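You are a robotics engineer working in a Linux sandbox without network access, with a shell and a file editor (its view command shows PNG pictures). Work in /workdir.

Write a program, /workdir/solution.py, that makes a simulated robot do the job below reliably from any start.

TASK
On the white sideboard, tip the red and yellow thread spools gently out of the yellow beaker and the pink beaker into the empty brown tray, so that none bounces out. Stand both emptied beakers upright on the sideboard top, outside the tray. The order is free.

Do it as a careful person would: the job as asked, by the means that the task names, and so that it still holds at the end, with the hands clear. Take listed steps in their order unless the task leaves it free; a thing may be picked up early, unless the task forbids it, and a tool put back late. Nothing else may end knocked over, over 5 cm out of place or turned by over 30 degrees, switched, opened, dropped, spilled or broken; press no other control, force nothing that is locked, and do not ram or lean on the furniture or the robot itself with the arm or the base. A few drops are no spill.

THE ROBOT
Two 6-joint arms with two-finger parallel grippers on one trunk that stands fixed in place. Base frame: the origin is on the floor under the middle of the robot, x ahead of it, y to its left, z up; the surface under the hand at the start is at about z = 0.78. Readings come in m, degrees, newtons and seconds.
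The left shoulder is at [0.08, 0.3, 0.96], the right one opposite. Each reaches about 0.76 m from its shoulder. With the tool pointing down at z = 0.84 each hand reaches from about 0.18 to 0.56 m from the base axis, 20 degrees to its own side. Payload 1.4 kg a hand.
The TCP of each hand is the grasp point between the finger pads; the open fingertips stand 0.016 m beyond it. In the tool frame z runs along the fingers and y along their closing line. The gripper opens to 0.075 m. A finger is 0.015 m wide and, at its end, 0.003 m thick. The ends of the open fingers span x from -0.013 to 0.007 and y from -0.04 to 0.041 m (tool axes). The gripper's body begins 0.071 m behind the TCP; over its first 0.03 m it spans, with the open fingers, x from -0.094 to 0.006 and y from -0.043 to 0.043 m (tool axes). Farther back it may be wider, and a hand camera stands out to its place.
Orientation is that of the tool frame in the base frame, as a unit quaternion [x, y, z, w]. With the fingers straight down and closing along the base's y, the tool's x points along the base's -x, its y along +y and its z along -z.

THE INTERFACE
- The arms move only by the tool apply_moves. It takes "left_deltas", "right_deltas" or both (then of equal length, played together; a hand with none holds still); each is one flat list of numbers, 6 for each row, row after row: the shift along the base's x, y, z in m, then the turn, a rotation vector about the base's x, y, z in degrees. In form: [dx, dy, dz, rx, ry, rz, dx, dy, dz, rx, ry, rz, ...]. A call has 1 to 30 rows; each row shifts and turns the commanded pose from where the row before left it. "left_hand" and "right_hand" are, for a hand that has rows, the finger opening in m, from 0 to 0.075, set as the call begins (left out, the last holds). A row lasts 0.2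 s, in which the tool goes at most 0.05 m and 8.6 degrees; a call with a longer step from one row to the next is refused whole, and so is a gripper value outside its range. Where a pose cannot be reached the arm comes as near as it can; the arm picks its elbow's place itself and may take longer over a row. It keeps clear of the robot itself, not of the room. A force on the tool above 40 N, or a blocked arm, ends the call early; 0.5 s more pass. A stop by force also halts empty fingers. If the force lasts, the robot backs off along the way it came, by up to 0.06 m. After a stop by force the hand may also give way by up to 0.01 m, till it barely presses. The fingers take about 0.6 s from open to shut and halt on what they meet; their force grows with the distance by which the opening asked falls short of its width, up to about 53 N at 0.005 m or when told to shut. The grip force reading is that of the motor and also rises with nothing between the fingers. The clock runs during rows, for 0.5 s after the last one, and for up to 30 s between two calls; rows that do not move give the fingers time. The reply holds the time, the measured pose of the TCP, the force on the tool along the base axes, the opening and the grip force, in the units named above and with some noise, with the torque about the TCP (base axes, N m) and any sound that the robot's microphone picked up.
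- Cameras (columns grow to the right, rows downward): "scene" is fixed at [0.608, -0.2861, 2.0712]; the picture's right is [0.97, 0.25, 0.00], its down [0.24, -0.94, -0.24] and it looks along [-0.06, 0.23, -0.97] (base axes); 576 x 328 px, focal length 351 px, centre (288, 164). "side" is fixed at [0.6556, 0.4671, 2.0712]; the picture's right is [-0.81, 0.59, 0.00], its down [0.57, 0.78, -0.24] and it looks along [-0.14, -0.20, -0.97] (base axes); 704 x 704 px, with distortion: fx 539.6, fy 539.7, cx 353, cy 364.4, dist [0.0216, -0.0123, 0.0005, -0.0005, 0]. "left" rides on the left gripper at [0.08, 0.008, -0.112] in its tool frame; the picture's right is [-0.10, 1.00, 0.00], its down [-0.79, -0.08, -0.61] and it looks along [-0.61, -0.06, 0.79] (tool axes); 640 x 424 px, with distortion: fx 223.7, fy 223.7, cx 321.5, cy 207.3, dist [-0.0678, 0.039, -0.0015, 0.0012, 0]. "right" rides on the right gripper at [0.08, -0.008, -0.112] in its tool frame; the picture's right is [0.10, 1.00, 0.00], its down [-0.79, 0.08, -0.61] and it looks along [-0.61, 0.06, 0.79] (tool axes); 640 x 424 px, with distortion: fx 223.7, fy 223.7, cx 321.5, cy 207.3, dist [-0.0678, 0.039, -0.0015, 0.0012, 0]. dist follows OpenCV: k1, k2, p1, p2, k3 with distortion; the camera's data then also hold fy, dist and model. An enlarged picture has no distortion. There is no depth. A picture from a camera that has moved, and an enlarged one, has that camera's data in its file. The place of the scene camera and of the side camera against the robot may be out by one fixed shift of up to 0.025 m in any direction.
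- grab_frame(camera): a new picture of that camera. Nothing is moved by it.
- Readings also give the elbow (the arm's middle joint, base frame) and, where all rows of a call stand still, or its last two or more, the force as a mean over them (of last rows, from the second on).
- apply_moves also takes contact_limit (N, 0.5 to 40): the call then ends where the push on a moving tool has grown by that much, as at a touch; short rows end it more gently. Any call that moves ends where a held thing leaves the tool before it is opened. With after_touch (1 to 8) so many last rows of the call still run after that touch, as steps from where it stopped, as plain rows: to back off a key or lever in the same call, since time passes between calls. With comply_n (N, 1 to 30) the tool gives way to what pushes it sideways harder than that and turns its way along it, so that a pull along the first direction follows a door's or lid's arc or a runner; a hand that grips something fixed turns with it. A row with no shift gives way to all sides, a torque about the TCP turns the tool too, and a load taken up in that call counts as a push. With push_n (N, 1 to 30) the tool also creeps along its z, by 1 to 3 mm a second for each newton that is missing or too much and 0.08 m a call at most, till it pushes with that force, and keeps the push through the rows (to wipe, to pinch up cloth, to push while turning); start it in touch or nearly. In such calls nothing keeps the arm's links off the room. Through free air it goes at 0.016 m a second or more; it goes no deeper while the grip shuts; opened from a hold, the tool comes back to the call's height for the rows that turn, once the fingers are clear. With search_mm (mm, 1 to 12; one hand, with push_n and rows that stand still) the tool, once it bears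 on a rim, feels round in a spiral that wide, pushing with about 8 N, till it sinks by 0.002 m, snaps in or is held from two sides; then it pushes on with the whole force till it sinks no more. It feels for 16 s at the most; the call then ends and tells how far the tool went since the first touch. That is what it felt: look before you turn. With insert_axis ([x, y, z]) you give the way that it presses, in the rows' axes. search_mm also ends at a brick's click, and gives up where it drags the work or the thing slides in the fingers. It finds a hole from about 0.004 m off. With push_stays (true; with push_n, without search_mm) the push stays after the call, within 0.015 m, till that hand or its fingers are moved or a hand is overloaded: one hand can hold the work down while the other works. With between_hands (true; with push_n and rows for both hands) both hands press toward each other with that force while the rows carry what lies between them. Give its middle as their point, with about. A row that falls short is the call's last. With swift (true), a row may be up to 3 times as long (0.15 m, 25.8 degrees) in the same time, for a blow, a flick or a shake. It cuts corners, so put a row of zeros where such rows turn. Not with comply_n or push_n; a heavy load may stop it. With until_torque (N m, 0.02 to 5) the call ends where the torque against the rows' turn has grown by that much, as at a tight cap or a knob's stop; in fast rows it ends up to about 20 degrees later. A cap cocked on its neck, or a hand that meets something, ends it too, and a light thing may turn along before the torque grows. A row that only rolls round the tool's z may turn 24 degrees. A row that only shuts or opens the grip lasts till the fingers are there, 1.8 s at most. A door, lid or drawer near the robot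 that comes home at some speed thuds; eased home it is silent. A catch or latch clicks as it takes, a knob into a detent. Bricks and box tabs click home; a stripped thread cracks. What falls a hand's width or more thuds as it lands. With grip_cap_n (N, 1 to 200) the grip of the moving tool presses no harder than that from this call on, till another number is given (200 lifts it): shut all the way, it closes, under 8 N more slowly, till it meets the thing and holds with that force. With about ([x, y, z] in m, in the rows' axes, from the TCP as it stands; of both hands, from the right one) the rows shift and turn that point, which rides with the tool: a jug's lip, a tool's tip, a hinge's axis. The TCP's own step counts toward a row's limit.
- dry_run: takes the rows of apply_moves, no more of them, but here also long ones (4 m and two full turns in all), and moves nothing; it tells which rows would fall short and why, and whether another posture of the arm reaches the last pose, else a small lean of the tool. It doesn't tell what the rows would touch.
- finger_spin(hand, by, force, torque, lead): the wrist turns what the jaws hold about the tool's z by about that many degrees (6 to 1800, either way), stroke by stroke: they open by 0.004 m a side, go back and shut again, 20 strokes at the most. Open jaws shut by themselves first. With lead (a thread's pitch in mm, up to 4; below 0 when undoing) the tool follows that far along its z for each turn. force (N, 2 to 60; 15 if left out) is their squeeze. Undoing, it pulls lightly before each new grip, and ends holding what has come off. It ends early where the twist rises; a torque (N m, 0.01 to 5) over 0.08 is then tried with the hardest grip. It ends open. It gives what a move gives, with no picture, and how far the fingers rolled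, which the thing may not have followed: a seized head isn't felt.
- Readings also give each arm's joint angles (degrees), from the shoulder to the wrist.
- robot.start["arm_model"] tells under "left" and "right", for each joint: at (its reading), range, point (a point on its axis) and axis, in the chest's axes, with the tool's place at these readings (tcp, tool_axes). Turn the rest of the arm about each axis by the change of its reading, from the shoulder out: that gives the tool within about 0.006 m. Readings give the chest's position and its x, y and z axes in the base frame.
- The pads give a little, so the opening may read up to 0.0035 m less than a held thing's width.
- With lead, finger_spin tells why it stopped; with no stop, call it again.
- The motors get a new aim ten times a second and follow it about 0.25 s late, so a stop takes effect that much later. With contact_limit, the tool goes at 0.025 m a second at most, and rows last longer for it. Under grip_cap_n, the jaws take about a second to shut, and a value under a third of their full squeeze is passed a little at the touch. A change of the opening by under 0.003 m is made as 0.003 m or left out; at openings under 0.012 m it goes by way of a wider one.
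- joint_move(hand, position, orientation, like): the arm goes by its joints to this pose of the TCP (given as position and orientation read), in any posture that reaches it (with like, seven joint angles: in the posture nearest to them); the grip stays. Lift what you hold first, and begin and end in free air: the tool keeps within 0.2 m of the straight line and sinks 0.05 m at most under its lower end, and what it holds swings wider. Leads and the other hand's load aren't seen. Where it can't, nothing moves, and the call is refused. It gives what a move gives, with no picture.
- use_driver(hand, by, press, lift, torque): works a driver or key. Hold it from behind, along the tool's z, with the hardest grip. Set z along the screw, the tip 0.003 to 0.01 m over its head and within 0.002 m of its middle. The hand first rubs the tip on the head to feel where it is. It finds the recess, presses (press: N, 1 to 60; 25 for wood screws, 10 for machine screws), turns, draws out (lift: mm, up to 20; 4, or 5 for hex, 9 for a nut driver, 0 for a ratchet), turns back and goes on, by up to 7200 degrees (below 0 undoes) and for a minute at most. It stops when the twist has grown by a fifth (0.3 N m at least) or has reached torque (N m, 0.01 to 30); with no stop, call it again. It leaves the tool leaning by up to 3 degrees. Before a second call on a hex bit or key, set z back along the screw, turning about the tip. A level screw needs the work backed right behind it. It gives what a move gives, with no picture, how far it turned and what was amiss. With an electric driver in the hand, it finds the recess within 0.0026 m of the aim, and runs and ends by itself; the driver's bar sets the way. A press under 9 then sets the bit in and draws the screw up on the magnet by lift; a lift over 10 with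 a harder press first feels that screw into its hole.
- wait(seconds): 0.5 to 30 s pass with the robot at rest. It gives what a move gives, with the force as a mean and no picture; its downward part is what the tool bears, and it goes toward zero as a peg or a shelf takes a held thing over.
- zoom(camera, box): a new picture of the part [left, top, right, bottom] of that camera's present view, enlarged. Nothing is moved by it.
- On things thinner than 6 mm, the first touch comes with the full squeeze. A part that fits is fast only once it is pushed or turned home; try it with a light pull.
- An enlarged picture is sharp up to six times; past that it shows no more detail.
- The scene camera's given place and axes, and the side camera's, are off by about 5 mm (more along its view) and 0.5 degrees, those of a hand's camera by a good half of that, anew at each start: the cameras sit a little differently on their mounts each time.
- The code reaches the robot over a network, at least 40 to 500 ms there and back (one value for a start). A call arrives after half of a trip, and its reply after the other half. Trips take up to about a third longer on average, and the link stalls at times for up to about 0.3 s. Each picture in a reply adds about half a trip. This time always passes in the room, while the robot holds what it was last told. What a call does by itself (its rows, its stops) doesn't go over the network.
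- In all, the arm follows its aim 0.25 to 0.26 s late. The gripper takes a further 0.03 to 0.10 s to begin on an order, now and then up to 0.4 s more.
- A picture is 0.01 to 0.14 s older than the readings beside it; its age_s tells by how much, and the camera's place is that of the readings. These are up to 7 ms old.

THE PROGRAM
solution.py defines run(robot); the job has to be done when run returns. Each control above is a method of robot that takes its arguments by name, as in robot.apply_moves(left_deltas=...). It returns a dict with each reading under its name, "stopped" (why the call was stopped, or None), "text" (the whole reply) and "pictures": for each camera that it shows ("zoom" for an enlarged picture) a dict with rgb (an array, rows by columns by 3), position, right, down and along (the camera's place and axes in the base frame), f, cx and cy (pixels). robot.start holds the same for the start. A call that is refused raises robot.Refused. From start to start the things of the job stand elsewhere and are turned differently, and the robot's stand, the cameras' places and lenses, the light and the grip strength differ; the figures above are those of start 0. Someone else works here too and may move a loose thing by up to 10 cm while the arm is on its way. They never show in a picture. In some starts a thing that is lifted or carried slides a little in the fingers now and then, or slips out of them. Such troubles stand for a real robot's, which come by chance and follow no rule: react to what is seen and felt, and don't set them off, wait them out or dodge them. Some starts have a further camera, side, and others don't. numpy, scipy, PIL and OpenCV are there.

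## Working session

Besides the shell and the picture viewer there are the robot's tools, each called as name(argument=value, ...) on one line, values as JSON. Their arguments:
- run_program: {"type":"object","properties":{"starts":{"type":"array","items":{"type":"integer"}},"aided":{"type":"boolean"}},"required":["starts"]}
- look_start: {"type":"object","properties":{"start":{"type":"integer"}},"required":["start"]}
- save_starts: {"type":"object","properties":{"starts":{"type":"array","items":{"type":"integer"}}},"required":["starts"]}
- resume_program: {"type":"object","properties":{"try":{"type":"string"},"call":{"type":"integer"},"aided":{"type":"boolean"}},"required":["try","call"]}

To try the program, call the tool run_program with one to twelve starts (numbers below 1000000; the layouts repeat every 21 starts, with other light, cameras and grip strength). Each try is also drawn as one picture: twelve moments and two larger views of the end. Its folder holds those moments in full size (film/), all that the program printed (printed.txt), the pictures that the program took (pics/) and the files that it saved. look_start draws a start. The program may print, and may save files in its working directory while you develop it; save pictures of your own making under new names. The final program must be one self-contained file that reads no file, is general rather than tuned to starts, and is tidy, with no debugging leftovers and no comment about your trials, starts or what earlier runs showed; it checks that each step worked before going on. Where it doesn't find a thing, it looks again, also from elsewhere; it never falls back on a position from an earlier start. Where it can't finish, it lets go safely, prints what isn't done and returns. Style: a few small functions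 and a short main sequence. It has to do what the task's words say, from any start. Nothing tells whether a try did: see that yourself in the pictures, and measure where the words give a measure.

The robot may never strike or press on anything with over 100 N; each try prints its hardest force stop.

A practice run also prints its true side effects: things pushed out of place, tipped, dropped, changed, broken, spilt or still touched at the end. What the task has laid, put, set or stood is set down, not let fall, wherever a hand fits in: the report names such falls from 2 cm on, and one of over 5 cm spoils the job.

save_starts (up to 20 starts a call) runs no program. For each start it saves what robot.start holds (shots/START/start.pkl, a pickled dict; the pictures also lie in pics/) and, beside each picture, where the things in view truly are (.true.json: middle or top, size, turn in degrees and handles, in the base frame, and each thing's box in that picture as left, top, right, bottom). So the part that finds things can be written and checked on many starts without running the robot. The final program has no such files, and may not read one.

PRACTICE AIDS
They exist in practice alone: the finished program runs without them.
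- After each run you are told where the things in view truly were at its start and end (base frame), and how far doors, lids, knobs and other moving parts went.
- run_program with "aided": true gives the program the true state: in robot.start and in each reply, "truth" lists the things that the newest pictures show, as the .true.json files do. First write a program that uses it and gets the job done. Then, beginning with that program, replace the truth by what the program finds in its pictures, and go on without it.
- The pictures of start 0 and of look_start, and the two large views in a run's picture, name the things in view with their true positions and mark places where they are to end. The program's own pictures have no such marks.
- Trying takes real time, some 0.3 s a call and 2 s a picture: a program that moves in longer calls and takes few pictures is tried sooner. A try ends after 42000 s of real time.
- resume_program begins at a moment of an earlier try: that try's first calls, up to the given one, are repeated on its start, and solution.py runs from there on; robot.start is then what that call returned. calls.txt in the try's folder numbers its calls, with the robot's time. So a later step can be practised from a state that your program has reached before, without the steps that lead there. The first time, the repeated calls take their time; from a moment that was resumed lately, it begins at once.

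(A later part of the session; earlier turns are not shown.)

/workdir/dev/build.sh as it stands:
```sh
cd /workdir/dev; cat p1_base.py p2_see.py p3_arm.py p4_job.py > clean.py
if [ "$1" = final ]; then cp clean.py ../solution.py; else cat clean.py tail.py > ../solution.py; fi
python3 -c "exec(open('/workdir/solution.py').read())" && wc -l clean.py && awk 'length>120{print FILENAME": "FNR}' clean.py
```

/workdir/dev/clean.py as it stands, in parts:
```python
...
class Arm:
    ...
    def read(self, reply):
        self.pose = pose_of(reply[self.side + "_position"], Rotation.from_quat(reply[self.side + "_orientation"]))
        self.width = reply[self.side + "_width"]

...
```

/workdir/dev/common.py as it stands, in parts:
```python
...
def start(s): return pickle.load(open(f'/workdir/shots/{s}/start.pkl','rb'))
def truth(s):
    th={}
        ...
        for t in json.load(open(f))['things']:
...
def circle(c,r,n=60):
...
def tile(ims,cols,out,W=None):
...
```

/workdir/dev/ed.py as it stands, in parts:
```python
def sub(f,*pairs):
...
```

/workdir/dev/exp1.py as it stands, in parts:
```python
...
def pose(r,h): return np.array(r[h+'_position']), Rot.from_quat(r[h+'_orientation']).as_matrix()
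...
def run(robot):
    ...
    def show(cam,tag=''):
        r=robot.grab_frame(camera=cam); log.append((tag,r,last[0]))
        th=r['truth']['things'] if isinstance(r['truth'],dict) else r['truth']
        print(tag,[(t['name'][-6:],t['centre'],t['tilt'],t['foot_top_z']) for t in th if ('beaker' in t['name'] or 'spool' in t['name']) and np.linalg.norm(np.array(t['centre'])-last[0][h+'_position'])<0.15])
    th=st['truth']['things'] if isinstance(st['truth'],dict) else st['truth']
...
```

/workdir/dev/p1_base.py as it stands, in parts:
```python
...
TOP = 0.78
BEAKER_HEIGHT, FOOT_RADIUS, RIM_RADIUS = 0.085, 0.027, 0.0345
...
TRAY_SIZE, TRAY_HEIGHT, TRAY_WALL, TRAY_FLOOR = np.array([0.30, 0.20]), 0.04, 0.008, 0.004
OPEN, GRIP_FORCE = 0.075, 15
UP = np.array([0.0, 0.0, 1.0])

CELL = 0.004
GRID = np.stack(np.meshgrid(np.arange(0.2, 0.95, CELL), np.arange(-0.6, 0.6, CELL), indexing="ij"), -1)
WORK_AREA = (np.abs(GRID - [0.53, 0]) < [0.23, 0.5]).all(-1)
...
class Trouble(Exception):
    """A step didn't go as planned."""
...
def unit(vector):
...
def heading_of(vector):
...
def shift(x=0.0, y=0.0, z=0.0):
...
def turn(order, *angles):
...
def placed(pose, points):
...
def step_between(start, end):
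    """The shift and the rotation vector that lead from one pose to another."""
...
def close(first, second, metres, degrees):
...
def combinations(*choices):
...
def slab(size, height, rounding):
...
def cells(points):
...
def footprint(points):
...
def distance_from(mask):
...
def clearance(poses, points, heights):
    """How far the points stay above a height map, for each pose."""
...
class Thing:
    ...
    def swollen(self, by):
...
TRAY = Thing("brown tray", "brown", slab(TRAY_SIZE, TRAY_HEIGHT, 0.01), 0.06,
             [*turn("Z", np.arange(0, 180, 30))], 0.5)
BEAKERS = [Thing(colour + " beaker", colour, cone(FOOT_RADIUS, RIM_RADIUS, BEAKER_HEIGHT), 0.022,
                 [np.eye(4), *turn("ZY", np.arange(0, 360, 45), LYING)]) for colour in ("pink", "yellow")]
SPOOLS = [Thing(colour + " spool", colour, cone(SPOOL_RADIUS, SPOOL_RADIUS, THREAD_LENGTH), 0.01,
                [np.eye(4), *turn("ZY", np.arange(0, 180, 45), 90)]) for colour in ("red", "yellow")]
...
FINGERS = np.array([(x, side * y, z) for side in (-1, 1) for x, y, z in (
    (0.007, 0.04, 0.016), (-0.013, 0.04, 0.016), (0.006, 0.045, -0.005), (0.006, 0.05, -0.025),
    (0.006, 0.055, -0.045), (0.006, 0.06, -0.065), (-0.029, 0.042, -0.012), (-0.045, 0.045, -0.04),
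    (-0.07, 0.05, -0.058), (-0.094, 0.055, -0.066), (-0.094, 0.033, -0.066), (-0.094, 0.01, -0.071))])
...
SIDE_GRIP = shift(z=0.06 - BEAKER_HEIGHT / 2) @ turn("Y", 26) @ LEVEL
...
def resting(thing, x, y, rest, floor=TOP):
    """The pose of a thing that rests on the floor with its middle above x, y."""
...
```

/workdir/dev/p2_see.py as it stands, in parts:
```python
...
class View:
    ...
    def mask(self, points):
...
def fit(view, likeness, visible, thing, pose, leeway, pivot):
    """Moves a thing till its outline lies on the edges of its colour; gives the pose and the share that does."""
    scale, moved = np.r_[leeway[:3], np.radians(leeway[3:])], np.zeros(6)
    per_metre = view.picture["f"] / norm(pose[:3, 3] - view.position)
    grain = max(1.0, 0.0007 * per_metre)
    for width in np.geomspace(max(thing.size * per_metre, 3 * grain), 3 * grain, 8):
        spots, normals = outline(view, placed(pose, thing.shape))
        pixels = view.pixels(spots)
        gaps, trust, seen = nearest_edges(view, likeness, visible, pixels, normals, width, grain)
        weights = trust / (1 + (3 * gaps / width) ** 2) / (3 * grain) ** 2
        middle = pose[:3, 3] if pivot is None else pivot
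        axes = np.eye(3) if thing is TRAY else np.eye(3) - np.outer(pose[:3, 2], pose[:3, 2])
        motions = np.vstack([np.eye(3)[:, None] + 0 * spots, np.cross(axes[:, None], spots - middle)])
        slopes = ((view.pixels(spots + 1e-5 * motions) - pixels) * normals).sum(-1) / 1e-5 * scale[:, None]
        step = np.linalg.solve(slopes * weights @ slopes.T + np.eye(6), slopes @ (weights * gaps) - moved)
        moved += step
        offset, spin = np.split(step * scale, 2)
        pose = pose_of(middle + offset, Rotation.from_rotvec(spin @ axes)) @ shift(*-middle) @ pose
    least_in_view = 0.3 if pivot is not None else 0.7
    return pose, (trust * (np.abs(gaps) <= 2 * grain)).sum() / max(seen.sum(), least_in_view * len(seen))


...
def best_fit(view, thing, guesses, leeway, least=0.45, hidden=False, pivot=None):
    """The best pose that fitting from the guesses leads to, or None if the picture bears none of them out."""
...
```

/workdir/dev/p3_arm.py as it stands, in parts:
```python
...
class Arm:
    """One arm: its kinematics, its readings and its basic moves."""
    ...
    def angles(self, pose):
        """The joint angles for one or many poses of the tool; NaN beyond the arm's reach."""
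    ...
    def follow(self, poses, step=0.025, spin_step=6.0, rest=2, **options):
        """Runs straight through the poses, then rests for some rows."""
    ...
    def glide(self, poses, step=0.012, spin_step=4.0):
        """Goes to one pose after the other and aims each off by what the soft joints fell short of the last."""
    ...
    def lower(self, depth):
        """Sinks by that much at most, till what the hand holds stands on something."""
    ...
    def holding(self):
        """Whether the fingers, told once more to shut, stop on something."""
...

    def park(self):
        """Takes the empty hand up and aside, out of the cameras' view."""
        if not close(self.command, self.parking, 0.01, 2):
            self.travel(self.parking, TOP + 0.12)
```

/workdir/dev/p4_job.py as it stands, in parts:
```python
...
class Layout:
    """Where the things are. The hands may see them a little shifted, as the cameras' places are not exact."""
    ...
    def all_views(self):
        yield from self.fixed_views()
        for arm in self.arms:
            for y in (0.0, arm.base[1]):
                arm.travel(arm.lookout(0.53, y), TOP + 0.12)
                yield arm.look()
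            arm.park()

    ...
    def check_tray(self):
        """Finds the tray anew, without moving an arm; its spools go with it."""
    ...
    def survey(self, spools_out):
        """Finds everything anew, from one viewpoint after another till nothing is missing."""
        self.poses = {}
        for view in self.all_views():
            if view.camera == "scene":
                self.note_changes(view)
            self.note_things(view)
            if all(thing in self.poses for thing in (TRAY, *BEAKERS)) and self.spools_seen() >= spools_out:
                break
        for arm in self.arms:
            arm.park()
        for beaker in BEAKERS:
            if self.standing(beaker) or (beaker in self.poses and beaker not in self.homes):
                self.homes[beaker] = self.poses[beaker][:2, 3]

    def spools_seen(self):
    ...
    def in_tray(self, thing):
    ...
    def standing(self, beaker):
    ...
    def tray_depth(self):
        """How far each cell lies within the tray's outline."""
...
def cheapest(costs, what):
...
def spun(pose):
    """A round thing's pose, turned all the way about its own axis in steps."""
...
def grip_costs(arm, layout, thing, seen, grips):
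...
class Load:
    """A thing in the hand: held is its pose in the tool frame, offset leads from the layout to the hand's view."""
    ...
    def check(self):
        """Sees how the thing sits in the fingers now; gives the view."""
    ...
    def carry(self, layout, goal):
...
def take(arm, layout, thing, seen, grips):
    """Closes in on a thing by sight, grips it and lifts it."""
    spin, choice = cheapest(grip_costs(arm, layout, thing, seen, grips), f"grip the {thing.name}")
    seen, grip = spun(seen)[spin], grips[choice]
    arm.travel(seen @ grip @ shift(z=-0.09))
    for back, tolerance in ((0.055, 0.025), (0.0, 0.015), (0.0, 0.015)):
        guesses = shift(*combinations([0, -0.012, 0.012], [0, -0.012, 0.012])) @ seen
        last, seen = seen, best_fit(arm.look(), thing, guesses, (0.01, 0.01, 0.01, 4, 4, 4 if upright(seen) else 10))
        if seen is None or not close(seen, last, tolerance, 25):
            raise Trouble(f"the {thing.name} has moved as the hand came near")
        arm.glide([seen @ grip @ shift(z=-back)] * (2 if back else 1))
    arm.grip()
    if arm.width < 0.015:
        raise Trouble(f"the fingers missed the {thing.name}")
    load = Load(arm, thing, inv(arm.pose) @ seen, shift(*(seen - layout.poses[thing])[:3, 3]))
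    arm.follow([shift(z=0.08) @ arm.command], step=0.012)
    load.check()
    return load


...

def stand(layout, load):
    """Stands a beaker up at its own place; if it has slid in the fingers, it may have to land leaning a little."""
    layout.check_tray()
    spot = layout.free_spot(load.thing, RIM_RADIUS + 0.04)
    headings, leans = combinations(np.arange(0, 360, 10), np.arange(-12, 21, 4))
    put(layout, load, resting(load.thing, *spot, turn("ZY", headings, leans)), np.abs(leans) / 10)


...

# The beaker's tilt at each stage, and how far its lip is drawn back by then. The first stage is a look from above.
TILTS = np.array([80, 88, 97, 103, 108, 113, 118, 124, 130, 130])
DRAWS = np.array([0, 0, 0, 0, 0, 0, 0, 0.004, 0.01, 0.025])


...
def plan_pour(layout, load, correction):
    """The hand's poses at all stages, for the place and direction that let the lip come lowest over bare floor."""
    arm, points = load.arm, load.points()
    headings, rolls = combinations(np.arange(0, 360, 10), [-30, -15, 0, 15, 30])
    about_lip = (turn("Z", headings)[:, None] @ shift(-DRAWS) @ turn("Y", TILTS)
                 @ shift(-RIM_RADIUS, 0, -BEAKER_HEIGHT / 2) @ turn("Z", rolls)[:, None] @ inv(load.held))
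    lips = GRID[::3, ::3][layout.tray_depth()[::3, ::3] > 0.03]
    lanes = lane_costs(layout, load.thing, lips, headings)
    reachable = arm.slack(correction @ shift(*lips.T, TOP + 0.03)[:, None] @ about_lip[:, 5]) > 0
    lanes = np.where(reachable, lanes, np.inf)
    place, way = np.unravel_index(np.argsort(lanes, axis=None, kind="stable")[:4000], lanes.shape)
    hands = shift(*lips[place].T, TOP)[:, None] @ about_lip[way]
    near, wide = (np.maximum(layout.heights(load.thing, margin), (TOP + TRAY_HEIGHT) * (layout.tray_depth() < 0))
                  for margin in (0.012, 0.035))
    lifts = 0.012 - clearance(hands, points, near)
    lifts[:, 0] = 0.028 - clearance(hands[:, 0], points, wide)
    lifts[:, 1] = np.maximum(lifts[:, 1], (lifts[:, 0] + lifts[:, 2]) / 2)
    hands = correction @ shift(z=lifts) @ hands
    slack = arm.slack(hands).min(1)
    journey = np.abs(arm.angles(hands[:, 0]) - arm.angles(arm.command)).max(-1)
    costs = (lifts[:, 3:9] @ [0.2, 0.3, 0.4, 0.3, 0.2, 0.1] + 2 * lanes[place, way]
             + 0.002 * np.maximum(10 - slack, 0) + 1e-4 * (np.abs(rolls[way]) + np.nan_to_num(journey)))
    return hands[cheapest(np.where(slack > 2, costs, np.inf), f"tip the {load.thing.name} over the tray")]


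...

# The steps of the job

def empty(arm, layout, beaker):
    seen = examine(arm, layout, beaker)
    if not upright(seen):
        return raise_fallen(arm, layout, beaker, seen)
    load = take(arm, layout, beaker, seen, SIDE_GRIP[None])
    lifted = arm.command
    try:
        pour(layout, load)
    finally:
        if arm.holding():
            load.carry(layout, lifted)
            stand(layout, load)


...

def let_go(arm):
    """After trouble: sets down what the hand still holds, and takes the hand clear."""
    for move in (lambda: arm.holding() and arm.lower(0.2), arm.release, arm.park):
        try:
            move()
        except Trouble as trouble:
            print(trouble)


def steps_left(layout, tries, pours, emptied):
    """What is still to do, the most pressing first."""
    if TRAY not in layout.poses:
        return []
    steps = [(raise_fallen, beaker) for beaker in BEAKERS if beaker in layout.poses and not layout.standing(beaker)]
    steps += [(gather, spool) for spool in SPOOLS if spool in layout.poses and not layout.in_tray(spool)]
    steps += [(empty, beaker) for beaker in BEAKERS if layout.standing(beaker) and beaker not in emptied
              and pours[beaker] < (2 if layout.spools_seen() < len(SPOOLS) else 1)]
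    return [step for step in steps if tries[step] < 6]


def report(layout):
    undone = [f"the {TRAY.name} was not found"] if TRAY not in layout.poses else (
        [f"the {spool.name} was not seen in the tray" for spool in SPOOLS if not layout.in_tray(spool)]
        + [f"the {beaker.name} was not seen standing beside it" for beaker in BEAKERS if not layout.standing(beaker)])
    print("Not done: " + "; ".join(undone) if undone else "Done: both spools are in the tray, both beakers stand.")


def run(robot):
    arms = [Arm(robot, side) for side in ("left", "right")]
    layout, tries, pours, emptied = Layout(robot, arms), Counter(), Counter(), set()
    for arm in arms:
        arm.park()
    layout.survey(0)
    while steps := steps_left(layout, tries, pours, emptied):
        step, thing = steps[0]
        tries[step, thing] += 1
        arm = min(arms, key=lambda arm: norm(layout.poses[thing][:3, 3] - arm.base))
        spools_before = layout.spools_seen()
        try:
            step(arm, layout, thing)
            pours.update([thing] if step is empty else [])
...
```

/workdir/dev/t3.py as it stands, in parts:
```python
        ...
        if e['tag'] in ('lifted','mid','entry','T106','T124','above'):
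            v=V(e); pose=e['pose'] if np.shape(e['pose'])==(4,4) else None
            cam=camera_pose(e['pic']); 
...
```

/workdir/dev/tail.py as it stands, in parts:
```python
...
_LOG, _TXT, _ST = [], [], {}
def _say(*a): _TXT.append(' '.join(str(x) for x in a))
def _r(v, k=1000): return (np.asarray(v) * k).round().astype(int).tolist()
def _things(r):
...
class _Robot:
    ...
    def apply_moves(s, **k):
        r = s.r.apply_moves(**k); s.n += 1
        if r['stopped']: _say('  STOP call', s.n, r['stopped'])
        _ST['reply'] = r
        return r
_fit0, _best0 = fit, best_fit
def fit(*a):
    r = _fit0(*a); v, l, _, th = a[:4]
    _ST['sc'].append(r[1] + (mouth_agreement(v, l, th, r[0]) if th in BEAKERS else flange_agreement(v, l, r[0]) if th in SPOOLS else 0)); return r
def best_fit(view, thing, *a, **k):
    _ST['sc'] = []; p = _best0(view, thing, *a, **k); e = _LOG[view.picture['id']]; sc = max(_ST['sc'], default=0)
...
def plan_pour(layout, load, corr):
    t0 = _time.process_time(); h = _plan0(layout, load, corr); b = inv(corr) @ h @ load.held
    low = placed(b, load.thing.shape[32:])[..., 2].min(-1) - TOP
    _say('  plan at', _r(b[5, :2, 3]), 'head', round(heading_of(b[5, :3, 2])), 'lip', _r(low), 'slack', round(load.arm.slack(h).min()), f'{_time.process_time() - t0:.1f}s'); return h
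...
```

```bash
cd /workdir/dev && python3 - <<'E'
s=open('t3.py').read()
s=s.replace("pose=e['pose'] if np.shape(e['pose'])==(4,4) else None","pose=np.eye(4); pose[:3,3]=e['pose'][0]; R=e['pose'][1]; pose[:3,:3]=R.as_matrix() if hasattr(R,'as_matrix') else R")
open('t3.py','w').write(s)
E
python3 t3.py
```

```text
0 l lift[5,1,-2] mid[1,-1,0] entr[-2,-1,4] T106[1,2,4] T124[3,3,6] abov[7,2,-3]
0 r lift[1,0,5] mid[0,1,5] entr[1,4,7] T106[-1,4,10] T124[-4,4,11] abov 
2 l lift[1,0,-8] mid[-3,-6,-2] entr[-1,-6,4] T106[2,-4,4] T124[2,-4,3] abov[1,1,-9]
2 r lift[7,2,-10] mid[5,4,-8] entr[2,3,-8] T106[6,5,-9] T124[9,8,-10] abov[6,0,-11]
3 l lift[-3,3,8] mid[-6,2,11] entr[-4,0,17] T106[0,6,19] T124[1,10,18] abov[-5,4,7]
3 r lift[-1,1,-4] mid[-3,4,7] entr[2,2,9] T106[6,-2,11] T124[7,-5,11] abov[-1,1,-4]
9 l lift[5,-1,6] mid[3,-8,1] entr[-4,-8,0] T106[-3,-7,0] T124[-5,-9,-1] abov[5,-1,5]
9 r lift[2,1,13] mid[2,3,10] entr[1,3,7] T106[1,0,8] T124[1,-4,9] abov[2,-1,12]
11 l lift  mid[1,-10,9] entr[3,-12,3] T106  T124[-6,-9,5] abov 
11 r lift[-2,-4,0] mid[-3,-3,3] entr[-1,-2,8] T106[-3,0,8] T124[-3,1,7] abov[-3,-3,-1]
14 l lift[6,0,-14] mid[2,-1,-7] entr[2,-1,-2] T106[7,0,-1] T124[10,0,0] abov[4,2,-15]
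14 r lift[4,-3,-20] mid[0,-3,-8] entr[-11,-2,5] T106[-1,-7,8] T124[4,-5,6] abov[3,-6,-21]
15 l lift[-6,1,2] mid[-6,-5,6] entr[-5,-6,9] T106[-2,-2,9] T124[-2,0,9] abov[-6,1,2]
15 r lift[13,3,-4] mid[8,1,-6] entr[2,0,-7] T106[4,1,-8] T124[5,4,-8] abov[12,0,-4]
18 l lift[-3,-6,6] mid[-2,-10,10] entr[3,-8,8] T106[2,-2,10] T124[1,1,10] abov 
18 r lift[2,1,4] mid[0,5,0] entr[-4,5,0] T106[-2,4,-1] T124[-3,4,-2] abov[2,-1,2]
19 l lift[3,-3,-8] mid[0,1,-5] entr[1,3,0] T106[1,2,1] T124[1,1,2] abov[2,-2,-8]
19 r lift[1,1,2] mid[-1,3,4] entr[0,3,4] T106[0,0,4] T124[-1,-1,5] abov[1,-2,3]
```

```bash
cd /workdir/dev && ls -t | head -40; cat ed.py; ls ../shots | sort -n | tr '\n' ' '
```

```text
t3.py
t.png
p2_see.py
p2_old.py
exam.py
t2.py
t1.py
t1.png
brief.py
clean.py
p4_job.py
p1_base.py
ed.py
v11.py
show.py
off.py
tail.py
p3_arm.py
build.sh
v10.py
v9.py
v8.py
v6.py
v7.py
v5.py
v4.py
vision.py
v3.py
motion.py
v2.py
v1.py
a.py
common.py
exp2.py
exp1.py
kin.py
tile.py
m2.png
m1.png
mont.py
def sub(f,*pairs):
    s=open('/workdir/dev/'+f).read()
    for a,b in pairs:
        assert a in s,(f,a); s=s.replace(a,b)
    open('/workdir/dev/'+f,'w').write(s)
0 1 2 3 4 5 6 7 8 9 10 11 12 13 14 15 16 17 18 19 20 21 22 23 24 25 26 27 28 29 30 31 32 33 34 35 36 37 38 39 
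```

```bash
cd /workdir/dev && cp p4_job.py p4_old.py && python3 - <<'E'
from ed import *
s=open('p4_job.py').read()
a=s.index("# The beaker's tilt at each stage"); b=s.index("# The steps of the job")
new='''# The beaker's tilt at each stage, and how far its lip is drawn back by then. The first two stages serve for looks.
TILTS = np.array([65, 80, 88, 97, 103, 108, 113, 118, 124, 130, 130])
DRAWS = np.array([0, 0, 0, 0, 0, 0, 0, 0, 0.004, 0.01, 0.025])
LOOK_CLEARANCES = np.array([0.08, 0.028])


def lane_costs(layout, beaker, lips, headings):
    """How short of bare tray floor a spool would be that leaves the lip at each place in each direction."""
    depth, heights = layout.tray_depth(), layout.heights(beaker)
    gaps = distance_from((heights > TOP + 0.01) & (depth > TRAY_WALL))
    ways = turn("Z", headings)[:, :2, 0]
    lane = cells(lips[:, None, None] + ways[:, None] * np.array([0, 0.02, 0.04, 0.055, 0.08])[:, None])
    return np.maximum(0.025 - gaps[lane].min(-1), 0) + np.maximum(0.04 - depth[lane][..., :4].min(-1), 0)


def plan_pour(layout, load, tray):
    """The hand's poses at all stages, for the place and direction that let the lip come lowest over bare floor."""
    arm, points, correction = load.arm, load.points(), tray @ inv(layout.poses[TRAY])
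    headings, rolls = combinations(np.arange(0, 360, 10), [-30, -15, 0, 15, 30])
    about_lip = (turn("Z", headings)[:, None] @ shift(-DRAWS) @ turn("Y", TILTS)
                 @ shift(-RIM_RADIUS, 0, -BEAKER_HEIGHT / 2) @ turn("Z", rolls)[:, None] @ inv(load.held))
    lips = GRID[::3, ::3][layout.tray_depth()[::3, ::3] > 0.03]
    lanes = lane_costs(layout, load.thing, lips, headings)
    reachable = arm.slack(correction @ shift(*lips.T, TOP + 0.03)[:, None] @ about_lip[:, 6]) > 0
    lanes = np.where(reachable, lanes, np.inf)
    place, way = np.unravel_index(np.argsort(lanes, axis=None, kind="stable")[:4000], lanes.shape)
    hands = shift(*lips[place].T, TOP)[:, None] @ about_lip[way]
    near, wide = (np.maximum(layout.heights(load.thing, margin), (TOP + TRAY_HEIGHT) * (layout.tray_depth() < 0))
                  for margin in (0.012, 0.035))
    lifts = 0.012 - clearance(hands, points, near)
    lifts[:, :2] = LOOK_CLEARANCES - clearance(hands[:, :2], points, wide)
    lifts[:, 2] = np.maximum(lifts[:, 2], (lifts[:, 1] + lifts[:, 3]) / 2)
    hands = correction @ shift(z=lifts) @ hands
    slack = arm.slack(hands).min(1)
    journey = np.abs(arm.angles(hands[:, 1]) - arm.angles(arm.command)).max(-1)
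    costs = (lifts[:, 4:10] @ [0.2, 0.3, 0.4, 0.3, 0.2, 0.1] + 2 * lanes[place, way]
             + 0.002 * np.maximum(10 - slack, 0) + 1e-4 * (np.abs(rolls[way]) + np.nan_to_num(journey)))
    return hands[cheapest(np.where(slack > 2, costs, np.inf), f"tip the {load.thing.name} over the tray")]


def tray_below(load, expected, tolerance):
    """The tray's pose as the pouring hand sees it, or None if it is not about where it is expected."""
    view, hand = load.check(), load.arm.pose
    gripper = np.vstack([FINGERS, [(0.01, 0.03, -0.11), (0.01, -0.03, -0.11)]])
    hidden = view.mask(placed(hand, gripper)) | view.mask(placed(hand @ load.held, load.thing.swollen(0.004)))
    leeway = (tolerance / 3, tolerance / 3, 0.01, 3, 3, 3)
    seen = best_fit(view, TRAY, [expected], leeway, 0.6, hidden, hand[:3, 3])
    return seen if seen is not None and close(seen, expected, tolerance, 12) else None


def aim_pour(layout, load):
    """Brings the beaker down over the tray and gives the poses of the pour, corrected by the hand's views."""
    arm, lifted = load.arm, load.arm.command
    for _ in range(3):
        layout.check_tray()
        tray = layout.poses[TRAY]
        hands = plan_pour(layout, load, tray)
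        for stage, tolerance in ((0, 0.06), (1, 0.03), (1, 0.03), (1, 0.03)):
            load.carry(layout, hands[stage])
            tray = tray_below(load, tray, tolerance)
            if tray is None:
                break
            hands = plan_pour(layout, load, tray)
            if stage == 1 and close(hands[1], arm.command, 0.05, 25):
                return hands[1:]
        load.carry(layout, lifted)
    raise Trouble("the hand's camera doesn't find the tray")


def pour(layout, load):
    """Tips the beaker slowly with its lip just above the tray's floor, draws it off the spool and rights it."""
    arm, hands = load.arm, aim_pour(layout, load)
    arm.glide(hands[:3])
    arm.glide(hands[3:], step=0.006, spin_step=1.0)
    arm.follow([*shift(z=0.03) @ hands[:1:-2], hands[0]], step=0.012, spin_step=4.0)


'''
open('p4_job.py','w').write(s[:a]+new+s[b:])
sub('p2_see.py',("least_in_view = 0.3 if pivot is not None else 0.7","least_in_view = 0.12 if pivot is not None else 0.7"))
sub('p4_job.py',("((0.055, 0.025), (0.0, 0.015), (0.0, 0.015))","((0.055, 0.04), (0.0, 0.015), (0.0, 0.015))"))
E
cat > plan.py <<'E'
# offline planning on the true layouts
import sys
from common import *
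import time
src=''.join(open('/workdir/dev/'+f).read() for f in ('p1_base.py','p2_see.py','p3_arm.py','p4_job.py'))
for a in sys.argv[1:]:
    if '=>' in a: x,y=a.split('=>'); assert x in src; src=src.replace(x,y)
exec(src)
class R0: pass
def true_layout(s):
    r=R0(); r.start=start(s); arms=[Arm(r,x) for x in ('left','right')]; lay=Layout(r,arms); T=truth(s)
    t=[t for t in T if 'tray' in t['name']][0]; lay.poses[TRAY]=resting(TRAY,*t['centre'][:2],turn('Z',t['yaw']))
    lay.filled=np.zeros(WORK_AREA.shape,bool)
    for t in T:
        if 'beaker' in t['name']:
            b=BEAKERS[0 if t['centre'][1]>0 else 1]; lay.poses[b]=shift(*t['centre']); lay.homes[b]=np.array(t['centre'][:2])
        if 'notes' in t['name']: lay.filled|=footprint(placed(shift(*t['centre'])@turn('Z',t['yaw']),slab(np.array(t['size'][:2]),0,0.002)))
    return arms,lay
if __name__=='__main__':
    allc=[]
    for s in range(21):
        arms,lay=true_layout(s); out=[]
        for arm,b in zip(arms,BEAKERS):
            if b not in lay.poses: out.append('missing'); continue
            c=grip_costs(arm,lay,b,lay.poses[b],SIDE_GRIP[None]); i=cheapest(c,'')[0]
            arm.command=shift(z=.08)@spun(lay.poses[b])[i]@SIDE_GRIP
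            load=Load(arm,b,inv(SIDE_GRIP),np.eye(4)); h=plan_pour(lay,load,lay.poses[TRAY]); bb=h@load.held
            low=placed(bb,b.shape[32:])[...,2].min(-1)-TOP; allc.append(low[4:8].mean())
            out.append(f"g{c.min():.1f} h{heading_of(bb[5,:3,2]):4.0f} lip{(low[4:9]*1000).round().astype(int)} sl{arm.slack(h).min():.0f} z{h[0,2,3]-TOP:.2f}")
            lay.poses[SPOOLS[0]]=resting(SPOOLS[0],*(bb[6,:2,3]+bb[6,:2,2]*0.08),turn('Y',90))
        if '-q' not in sys.argv: print(s,*out,sep=' | ')
    print('mean lip',np.mean(allc).round(4),'max',np.max(allc).round(4))
E
python3 plan.py; python3 plan.py -q "slack = arm.slack(hands).min(1)=>slack = arm.slack(hands[:,1:]).min(1)"
```

```text
0 | g0.2 h  80 lip[31 29 26 24 34] sl11 z0.16 | g0.0 h -50 lip[43 43 52 60 70] sl21 z0.17
1 | g0.4 h-120 lip[31 26 30 38 47] sl18 z0.17 | g0.4 h -50 lip[43 43 52 60 70] sl12 z0.17
2 | g0.0 h-130 lip[50 58 66 74 83] sl10 z0.16 | g0.0 h -60 lip[38 38 38 38 47] sl18 z0.17
3 | g0.4 h  40 lip[39 29 30 38 47] sl15 z0.17 | g0.4 h -70 lip[34 32 38 47 58] sl13 z0.17
4 | g0.4 h  50 lip[31 28 26 36 34] sl21 z0.17 | g0.4 h 120 lip[35 36 37 42 57] sl18 z0.17
5 | g0.0 h  50 lip[20 22 30 38 47] sl17 z0.17 | g0.0 h -70 lip[16 16 16 24 34] sl21 z0.17
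6 | g0.0 h  50 lip[42 42 42 42 47] sl12 z0.17 | g0.0 h 110 lip[34 30 25 33 44] sl10 z0.17
7 | g0.0 h  60 lip[40 39 37 42 54] sl7 z0.15 | g0.0 h 120 lip[34 30 25 33 44] sl18 z0.17
8 | g0.4 h-120 lip[34 33 34 38 47] sl11 z0.17 | g0.4 h 120 lip[34 30 38 47 58] sl9 z0.17
9 | g0.1 h-120 lip[34 35 41 47 73] sl13 z0.17 | g0.1 h 120 lip[32 35 41 47 54] sl13 z0.17
10 | g0.0 h-120 lip[39 30 25 30 41] sl17 z0.17 | g0.0 h -60 lip[43 43 52 60 70] sl21 z0.17
11 | g0.0 h  40 lip[39 26 30 38 47] sl17 z0.17 | g0.0 h -70 lip[42 36 38 47 58] sl4 z0.17
12 | g0.1 h-110 lip[39 36 33 38 47] sl17 z0.17 | g0.1 h -70 lip[43 41 52 44 70] sl21 z0.17
13 | g0.1 h  70 lip[27 25 23 24 34] sl21 z0.17 | g0.1 h 120 lip[43 43 52 60 70] sl21 z0.17
14 | g0.1 h-110 lip[29 24 30 38 47] sl17 z0.17 | g0.1 h -50 lip[39 36 33 38 47] sl16 z0.17
15 | g0.0 h-130 lip[50 58 66 74 83] sl10 z0.16 | g0.0 h -60 lip[33 31 30 38 47] sl17 z0.16
16 | g0.0 h-130 lip[50 58 66 74 83] sl13 z0.16 | g0.0 h -60 lip[32 30 30 38 47] sl17 z0.16
17 | g0.1 h-120 lip[31 26 30 38 47] sl9 z0.17 | g0.1 h -70 lip[43 43 52 60 70] sl17 z0.17
18 | g0.1 h  70 lip[31 28 26 27 36] sl6 z0.17 | g0.1 h 110 lip[43 43 52 60 70] sl12 z0.17
19 | g0.1 h  40 lip[50 49 47 45 47] sl16 z0.17 | g0.1 h 110 lip[38 38 42 51 62] sl18 z0.17
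20 | g0.1 h-120 lip[29 29 30 38 47] sl12 z0.17 | g0.1 h -60 lip[34 30 31 38 46] sl21 z0.17
mean lip 0.0383 max 0.0617
mean lip 0.0342 max 0.0617
```

```bash
cd /workdir/dev && python3 - <<'E'
from common import *
print({(t['name'],tuple(t['size']),tuple(t['foot_top_z'])) for s in range(40) for t in truth(s) if 'notes' in t['name']})
from ed import *
sub('p4_job.py',("""The first two stages serve for looks.
TILTS = np.array([65, 80, 88, 97, 103, 108, 113, 118, 124, 130, 130])
DRAWS = np.array([0, 0, 0, 0, 0, 0, 0, 0, 0.004, 0.01, 0.025])
LOOK_CLEARANCES = np.array([0.08, 0.028])
""","""The first stage is a look from above.
TILTS = np.array([80, 88, 97, 103, 108, 113, 118, 124, 130, 130])
DRAWS = np.array([0, 0, 0, 0, 0, 0, 0, 0.004, 0.01, 0.025])
"""),("about_lip[:, 6]","about_lip[:, 5]"),
("""    lifts[:, :2] = LOOK_CLEARANCES - clearance(hands[:, :2], points, wide)
    lifts[:, 2] = np.maximum(lifts[:, 2], (lifts[:, 1] + lifts[:, 3]) / 2)
""","""    lifts[:, 0] = 0.028 - clearance(hands[:, 0], points, wide)
    lifts[:, 1] = np.maximum(lifts[:, 1], (lifts[:, 0] + lifts[:, 2]) / 2)
"""),("arm.angles(hands[:, 1])","arm.angles(hands[:, 0])"),("lifts[:, 4:10]","lifts[:, 3:9]"),
("""def tray_below(""",'''def overview(arm, hand):
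    """A pose well above the start of a pour, with the beaker tipped less, from which most of the tray shows."""
    rises, pulls, tilts = combinations([0.08, 0.06, 0.04, 0], [0, 0.03, 0.06], [0, 15, 30])
    poses = shift(*np.outer(unit(arm.base - hand[:3, 3])[:2], pulls), rises) @ hand @ turn("Y", -tilts)
    return poses[np.argmax(arm.slack(poses) > 2)]


def tray_below('''),
("""        for stage, tolerance in ((0, 0.06), (1, 0.03), (1, 0.03), (1, 0.03)):
            load.carry(layout, hands[stage])
            tray = tray_below(load, tray, tolerance)
            if tray is None:
                break
            hands = plan_pour(layout, load, tray)
            if stage == 1 and close(hands[1], arm.command, 0.05, 25):
                return hands[1:]
""","""        for look in range(4):
            load.carry(layout, hands[0] if look else overview(arm, hands[0]))
            tray = tray_below(load, tray, 0.03 if look else 0.06)
            if tray is None:
                break
            hands = plan_pour(layout, load, tray)
            if look and close(hands[0], arm.command, 0.05, 25):
                return hands
"""))
s=open('plan.py').read()
s=s.replace("low[4:8]","low[3:7]").replace("low[4:9]","low[3:8]").replace("z{h[0,2,3]-TOP:.2f}","o{((overview(arm,h[0])-h[0])[:3,3]*100).round().astype(int)} {norm(step_between(overview(arm,h[0]),h[0])[1]):.0f}")
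open('plan.py','w').write(s)
E
python3 plan.py
```

```text
{('sticky notes pack', (0.11, 0.07, 0.022), (0.784, 0.806))}
0 | g0.2 h  80 lip[31 29 26 24 34] sl19 o[0 0 8] 0 | g0.0 h -70 lip[34 32 38 47 58] sl9 o[0 0 8] 0
1 | g0.4 h-130 lip[33 31 30 35 34] sl20 o[0 0 8] 0 | g0.4 h -70 lip[34 32 38 47 58] sl16 o[0 0 8] 0
2 | g0.0 h  50 lip[40 48 56 64 73] sl6 o[-2  2  8] 0 | g0.0 h -80 lip[33 32 33 40 51] sl6 o[-3 -1  8] 0
3 | g0.4 h  50 lip[31 28 25 33 41] sl19 o[-2  2  8] 0 | g0.4 h -70 lip[35 36 38 47 58] sl23 o[0 0 8] 0
4 | g0.4 h  50 lip[31 28 26 36 34] sl21 o[0 0 8] 0 | g0.4 h -80 lip[34 32 31 47 34] sl9 o[0 0 8] 0
5 | g0.0 h  60 lip[25 18 16 35 34] sl14 o[-2  2  8] 0 | g0.0 h -80 lip[28 23 18 16 23] sl18 o[-3 -1  8] 0
6 | g0.0 h-130 lip[50 58 66 74 83] sl15 o[0 0 8] 15 | g0.0 h -80 lip[33 31 33 43 51] sl11 o[-3 -1  8] 0
7 | g0.0 h-130 lip[25 22 30 38 47] sl7 o[-2  2  8] 0 | g0.0 h 110 lip[37 35 33 37 48] sl18 o[0 0 8] 0
8 | g0.4 h-130 lip[31 26 30 38 47] sl15 o[0 0 8] 15 | g0.4 h -70 lip[33 31 31 40 51] sl21 o[0 0 8] 0
9 | g0.1 h  50 lip[24 27 33 42 54] sl16 o[0 0 8] 15 | g0.1 h -60 lip[33 31 28 26 34] sl21 o[0 0 8] 0
10 | g0.0 h  70 lip[33 32 31 30 29] sl20 o[-2  2  8] 0 | g0.0 h -70 lip[34 32 38 47 58] sl19 o[0 0 8] 0
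11 | g0.0 h  60 lip[33 28 21 30 41] sl9 o[-2  2  8] 0 | g0.0 h 130 lip[41 39 38 47 58] sl20 o[0 0 8] 0
12 | g0.1 h-130 lip[31 28 25 30 41] sl10 o[-3  1  8] 0 | g0.1 h -80 lip[33 32 38 47 58] sl18 o[0 0 8] 0
13 | g0.1 h  70 lip[27 25 23 24 34] sl21 o[0 0 8] 0 | g0.1 h -70 lip[34 32 38 47 58] sl17 o[0 0 8] 0
14 | g0.1 h-120 lip[29 24 16 25 37] sl21 o[-3  1  8] 0 | g0.1 h -80 lip[32 32 38 47 58] sl10 o[-5 -3  8] 0
15 | g0.0 h  60 lip[41 41 41 42 54] sl4 o[-2  2  8] 0 | g0.0 h 110 lip[34 30 28 37 44] sl21 o[0 0 8] 0
16 | g0.0 h-130 lip[35 35 36 38 47] sl9 o[-2  2  8] 0 | g0.0 h -70 lip[33 32 33 40 51] sl21 o[0 0 8] 0
17 | g0.1 h-130 lip[33 29 30 30 34] sl9 o[-3  1  8] 0 | g0.1 h -70 lip[35 36 38 47 58] sl15 o[-2 -2  8] 0
18 | g0.1 h  80 lip[33 22 21 20 34] sl8 o[-5  4  8] 0 | g0.1 h -80 lip[33 32 38 47 58] sl15 o[-2 -2  8] 0
19 | g0.1 h  50 lip[31 26 30 38 47] sl5 o[-2  2  8] 15 | g0.1 h -80 lip[35 36 38 47 58] sl17 o[0 0 8] 0
20 | g0.1 h  50 lip[33 24 23 33 44] sl21 o[-2  2  8] 0 | g0.1 h 140 lip[34 32 38 47 58] sl12 o[0 0 8] 0
mean lip 0.034 max 0.0617
```

```bash
cd /workdir/dev && time python3 plan.py -q "[:4000]=>[:30000]"; python3 plan.py -q "[-30, -15, 0, 15, 30]=>[-45,-30, -15, 0, 15, 30,45]" "[:4000]=>[:40000]";  python3 plan.py -q "[0, TRAY_HEIGHT, 0.03]=>[0, TRAY_HEIGHT, 0.026]" "[:4000]=>[:30000]"; python3 plan.py "[:4000]=>[:30000]" | egrep "^(2|6|15) "
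```

```text
mean lip 0.034 max 0.0617
mean lip 0.0337 max 0.0517
mean lip 0.0326 max 0.0617
2 | g0.0 h  50 lip[40 48 56 64 73] sl6 o[-2  2  8] 0 | g0.0 h -80 lip[33 32 33 40 51] sl6 o[-3 -1  8] 0
6 | g0.0 h-130 lip[50 58 66 74 83] sl15 o[0 0 8] 15 | g0.0 h -80 lip[33 31 33 43 51] sl11 o[-3 -1  8] 0
15 | g0.0 h  60 lip[41 41 41 42 54] sl4 o[-2  2  8] 0 | g0.0 h 110 lip[34 30 28 37 44] sl21 o[0 0 8] 0
real	1m48.690s
user	1m20.977s
sys	0m27.240s
```

```bash
cd /workdir/dev && cat > t4.py <<'E'
from plan import *
ims=[]
for s in (2,6,15):
    arms,lay=true_layout(s); arm,b=arms[0],BEAKERS[0]
    c=grip_costs(arm,lay,b,lay.poses[b],SIDE_GRIP[None]); i=cheapest(c,'')[0]
    arm.command=shift(z=.08)@spun(lay.poses[b])[i]@SIDE_GRIP
    load=Load(arm,b,inv(SIDE_GRIP),np.eye(4)); h=plan_pour(lay,load,lay.poses[TRAY])
    im=np.dstack([(255-(lay.heights(b)-TOP)*2500).clip(0,255).astype(np.uint8)]*3); im=cv2.resize(im,None,fx=4,fy=4,interpolation=0)
    P=placed(h[5],load.points())
    for p in P:
        if p[2]<TOP+0.09: cv2.circle(im,(int((p[1]+0.6)*1000),int((p[0]-0.2)*1000)),2,(255,0,0) if p[2]<TOP+0.06 else (0,160,0),-1)
    ims.append(im[120:520,380:900][::-1,::-1].copy())
    print(s,((placed(h@load.held,b.shape[32:])[...,2].min(-1)-TOP)*1000).round())
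tile(ims,3,'t.png')
E
python3 t4.py
```

```text
2 [75. 59. 43. 40. 48. 56. 64. 73. 82. 56.]
6 [65. 54. 42. 50. 58. 66. 74. 83. 92. 92.]
15 [64. 53. 42. 41. 41. 41. 42. 54. 65. 82.]
```

View /workdir/dev/t.png

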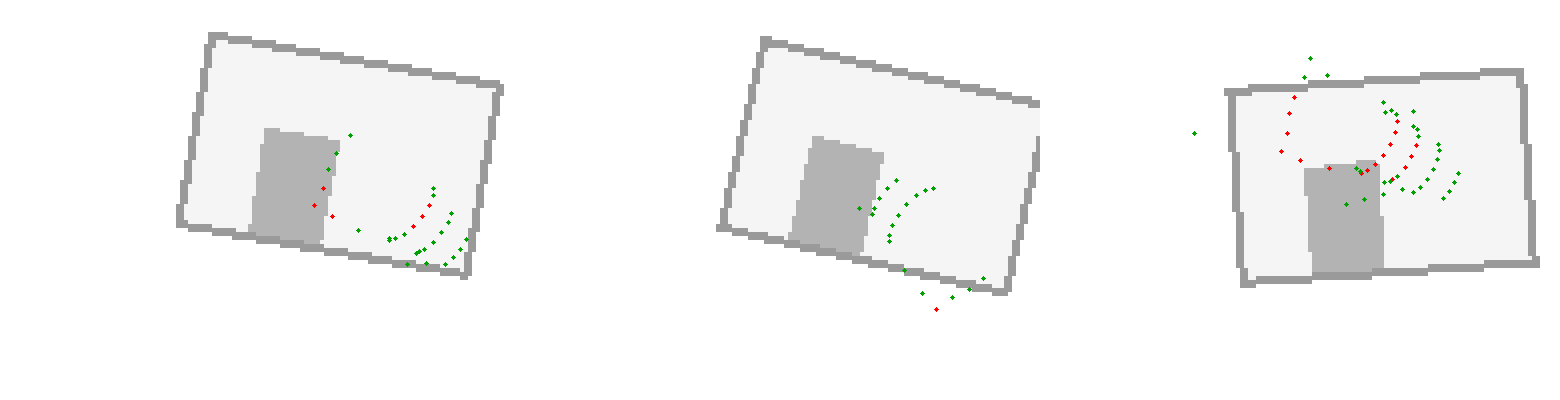

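```bash
cd /workdir/dev && python3 - <<'E'
from ed import *
sub('p4_job.py',("[-30, -15, 0, 15, 30])\n    about_lip","np.arange(-45, 46, 15))\n    about_lip"))
s=open('p4_job.py').read()
a=s.index("def let_go(arm):")
s=s[:a]+'''def let_go(arm):
    """After trouble: sets down what the hand still holds, and takes the hand clear."""
    for move in (lambda: arm.holding() and arm.lower(0.2), arm.release, arm.park):
        try:
            if not arm.parked():
                move()
        except Trouble as trouble:
            print(trouble)


def next_step(layout, tries, pours):
    """The most pressing step that is still worth a try, or None. While a spool is missing, beakers are tipped again."""
    if TRAY not in layout.poses:
        return None
    steps = [(raise_fallen, beaker) for beaker in BEAKERS if beaker in layout.poses and not layout.standing(beaker)]
    steps += [(gather, spool) for spool in SPOOLS if spool in layout.poses and not layout.in_tray(spool)]
    steps += [(empty, beaker) for beaker in sorted(BEAKERS, key=lambda beaker: pours[beaker])
              if layout.standing(beaker) and pours[beaker] < (2 if layout.spools_seen() < len(SPOOLS) else 1)]
    return next((step for step in steps if tries[step] < 6), None)


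def report(layout):
    undone = [f"the {TRAY.name} was not found"] if TRAY not in layout.poses else (
        [f"the {spool.name} was not seen in the tray" for spool in SPOOLS if not layout.in_tray(spool)]
        + [f"the {beaker.name} was not seen standing beside it" for beaker in BEAKERS if not layout.standing(beaker)])
    print("Not done: " + "; ".join(undone) if undone else "Done: both spools are in the tray, both beakers stand.")


def run(robot):
    arms = [Arm(robot, side) for side in ("left", "right")]
    layout, tries, pours = Layout(robot, arms), Counter(), Counter()
    for _ in range(MOST_STEPS):
        try:
            layout.survey(spools_out=len(pours))
            if (chosen := next_step(layout, tries, pours)) is None:
                break
            tries[chosen] += 1
            step, thing = chosen
            if step(min(arms, key=lambda arm: norm(layout.poses[thing][:3, 3] - arm.base)), layout, thing):
                pours[thing] += 1
        except Trouble as trouble:
            print(trouble)
            for arm in arms:
                let_go(arm)
    report(layout)
'''
open('p4_job.py','w').write(s)
sub('p4_job.py',("""def empty(arm, layout, beaker):
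""",'''def empty(arm, layout, beaker):
    """Tips a beaker out over the tray and stands it back; says whether it was tipped."""
'''),("""            stand(layout, load)

""","""            stand(layout, load)
    return True

"""),("""        self.poses = {}
        for view in self.all_views():""","""        for arm in self.arms:
            arm.park()
        self.poses = {}
        for view in self.all_views():"""))
sub('p1_base.py',("OPEN, GRIP_FORCE = 0.075, 15\n","OPEN, GRIP_FORCE = 0.075, 15\nMOST_STEPS = 40\n"))
sub('p3_arm.py',('''    def park(self):
        """Takes the empty hand up and aside, out of the cameras' view."""
        if not close(self.command, self.parking, 0.01, 2):
''','''    def parked(self):
        return close(self.command, self.parking, 0.01, 2)

    def park(self):
        """Takes the empty hand up and aside, out of the cameras' view."""
        if not self.parked():
'''))
s=open('tail.py').read()
s=s.replace("b = inv(corr) @ h @ load.held","b = layout.poses[TRAY] @ inv(corr) @ h @ load.held")
s=s.replace("""        _ST['reply'] = r
""","""        _ST['reply'] = r
        now = {(t['name'], round(t['centre'][1], 1) > 0 if 'beaker' in t['name'] else 0): t['centre'] for t in _things(r) or [] if 'centre' in t and 'spool' not in t['name'] and 'beaker' not in t['name']}
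        for key, c in now.items():
            if key in _ST.get('seen', {}) and norm(np.subtract(c, _ST['seen'][key])) > 0.0015: _say('  MOVED call', s.n, key[0], _r(np.subtract(c, _ST['seen'][key])))
        _ST.setdefault('seen', {}).update(now)
        if 'keys' not in _ST: _ST['keys'] = 1; _say(list(r.get('pictures', {})), r['text'][-200:])
""")
open('tail.py','w').write(s)
E
sh build.sh
```

```text
924 clean.py
```

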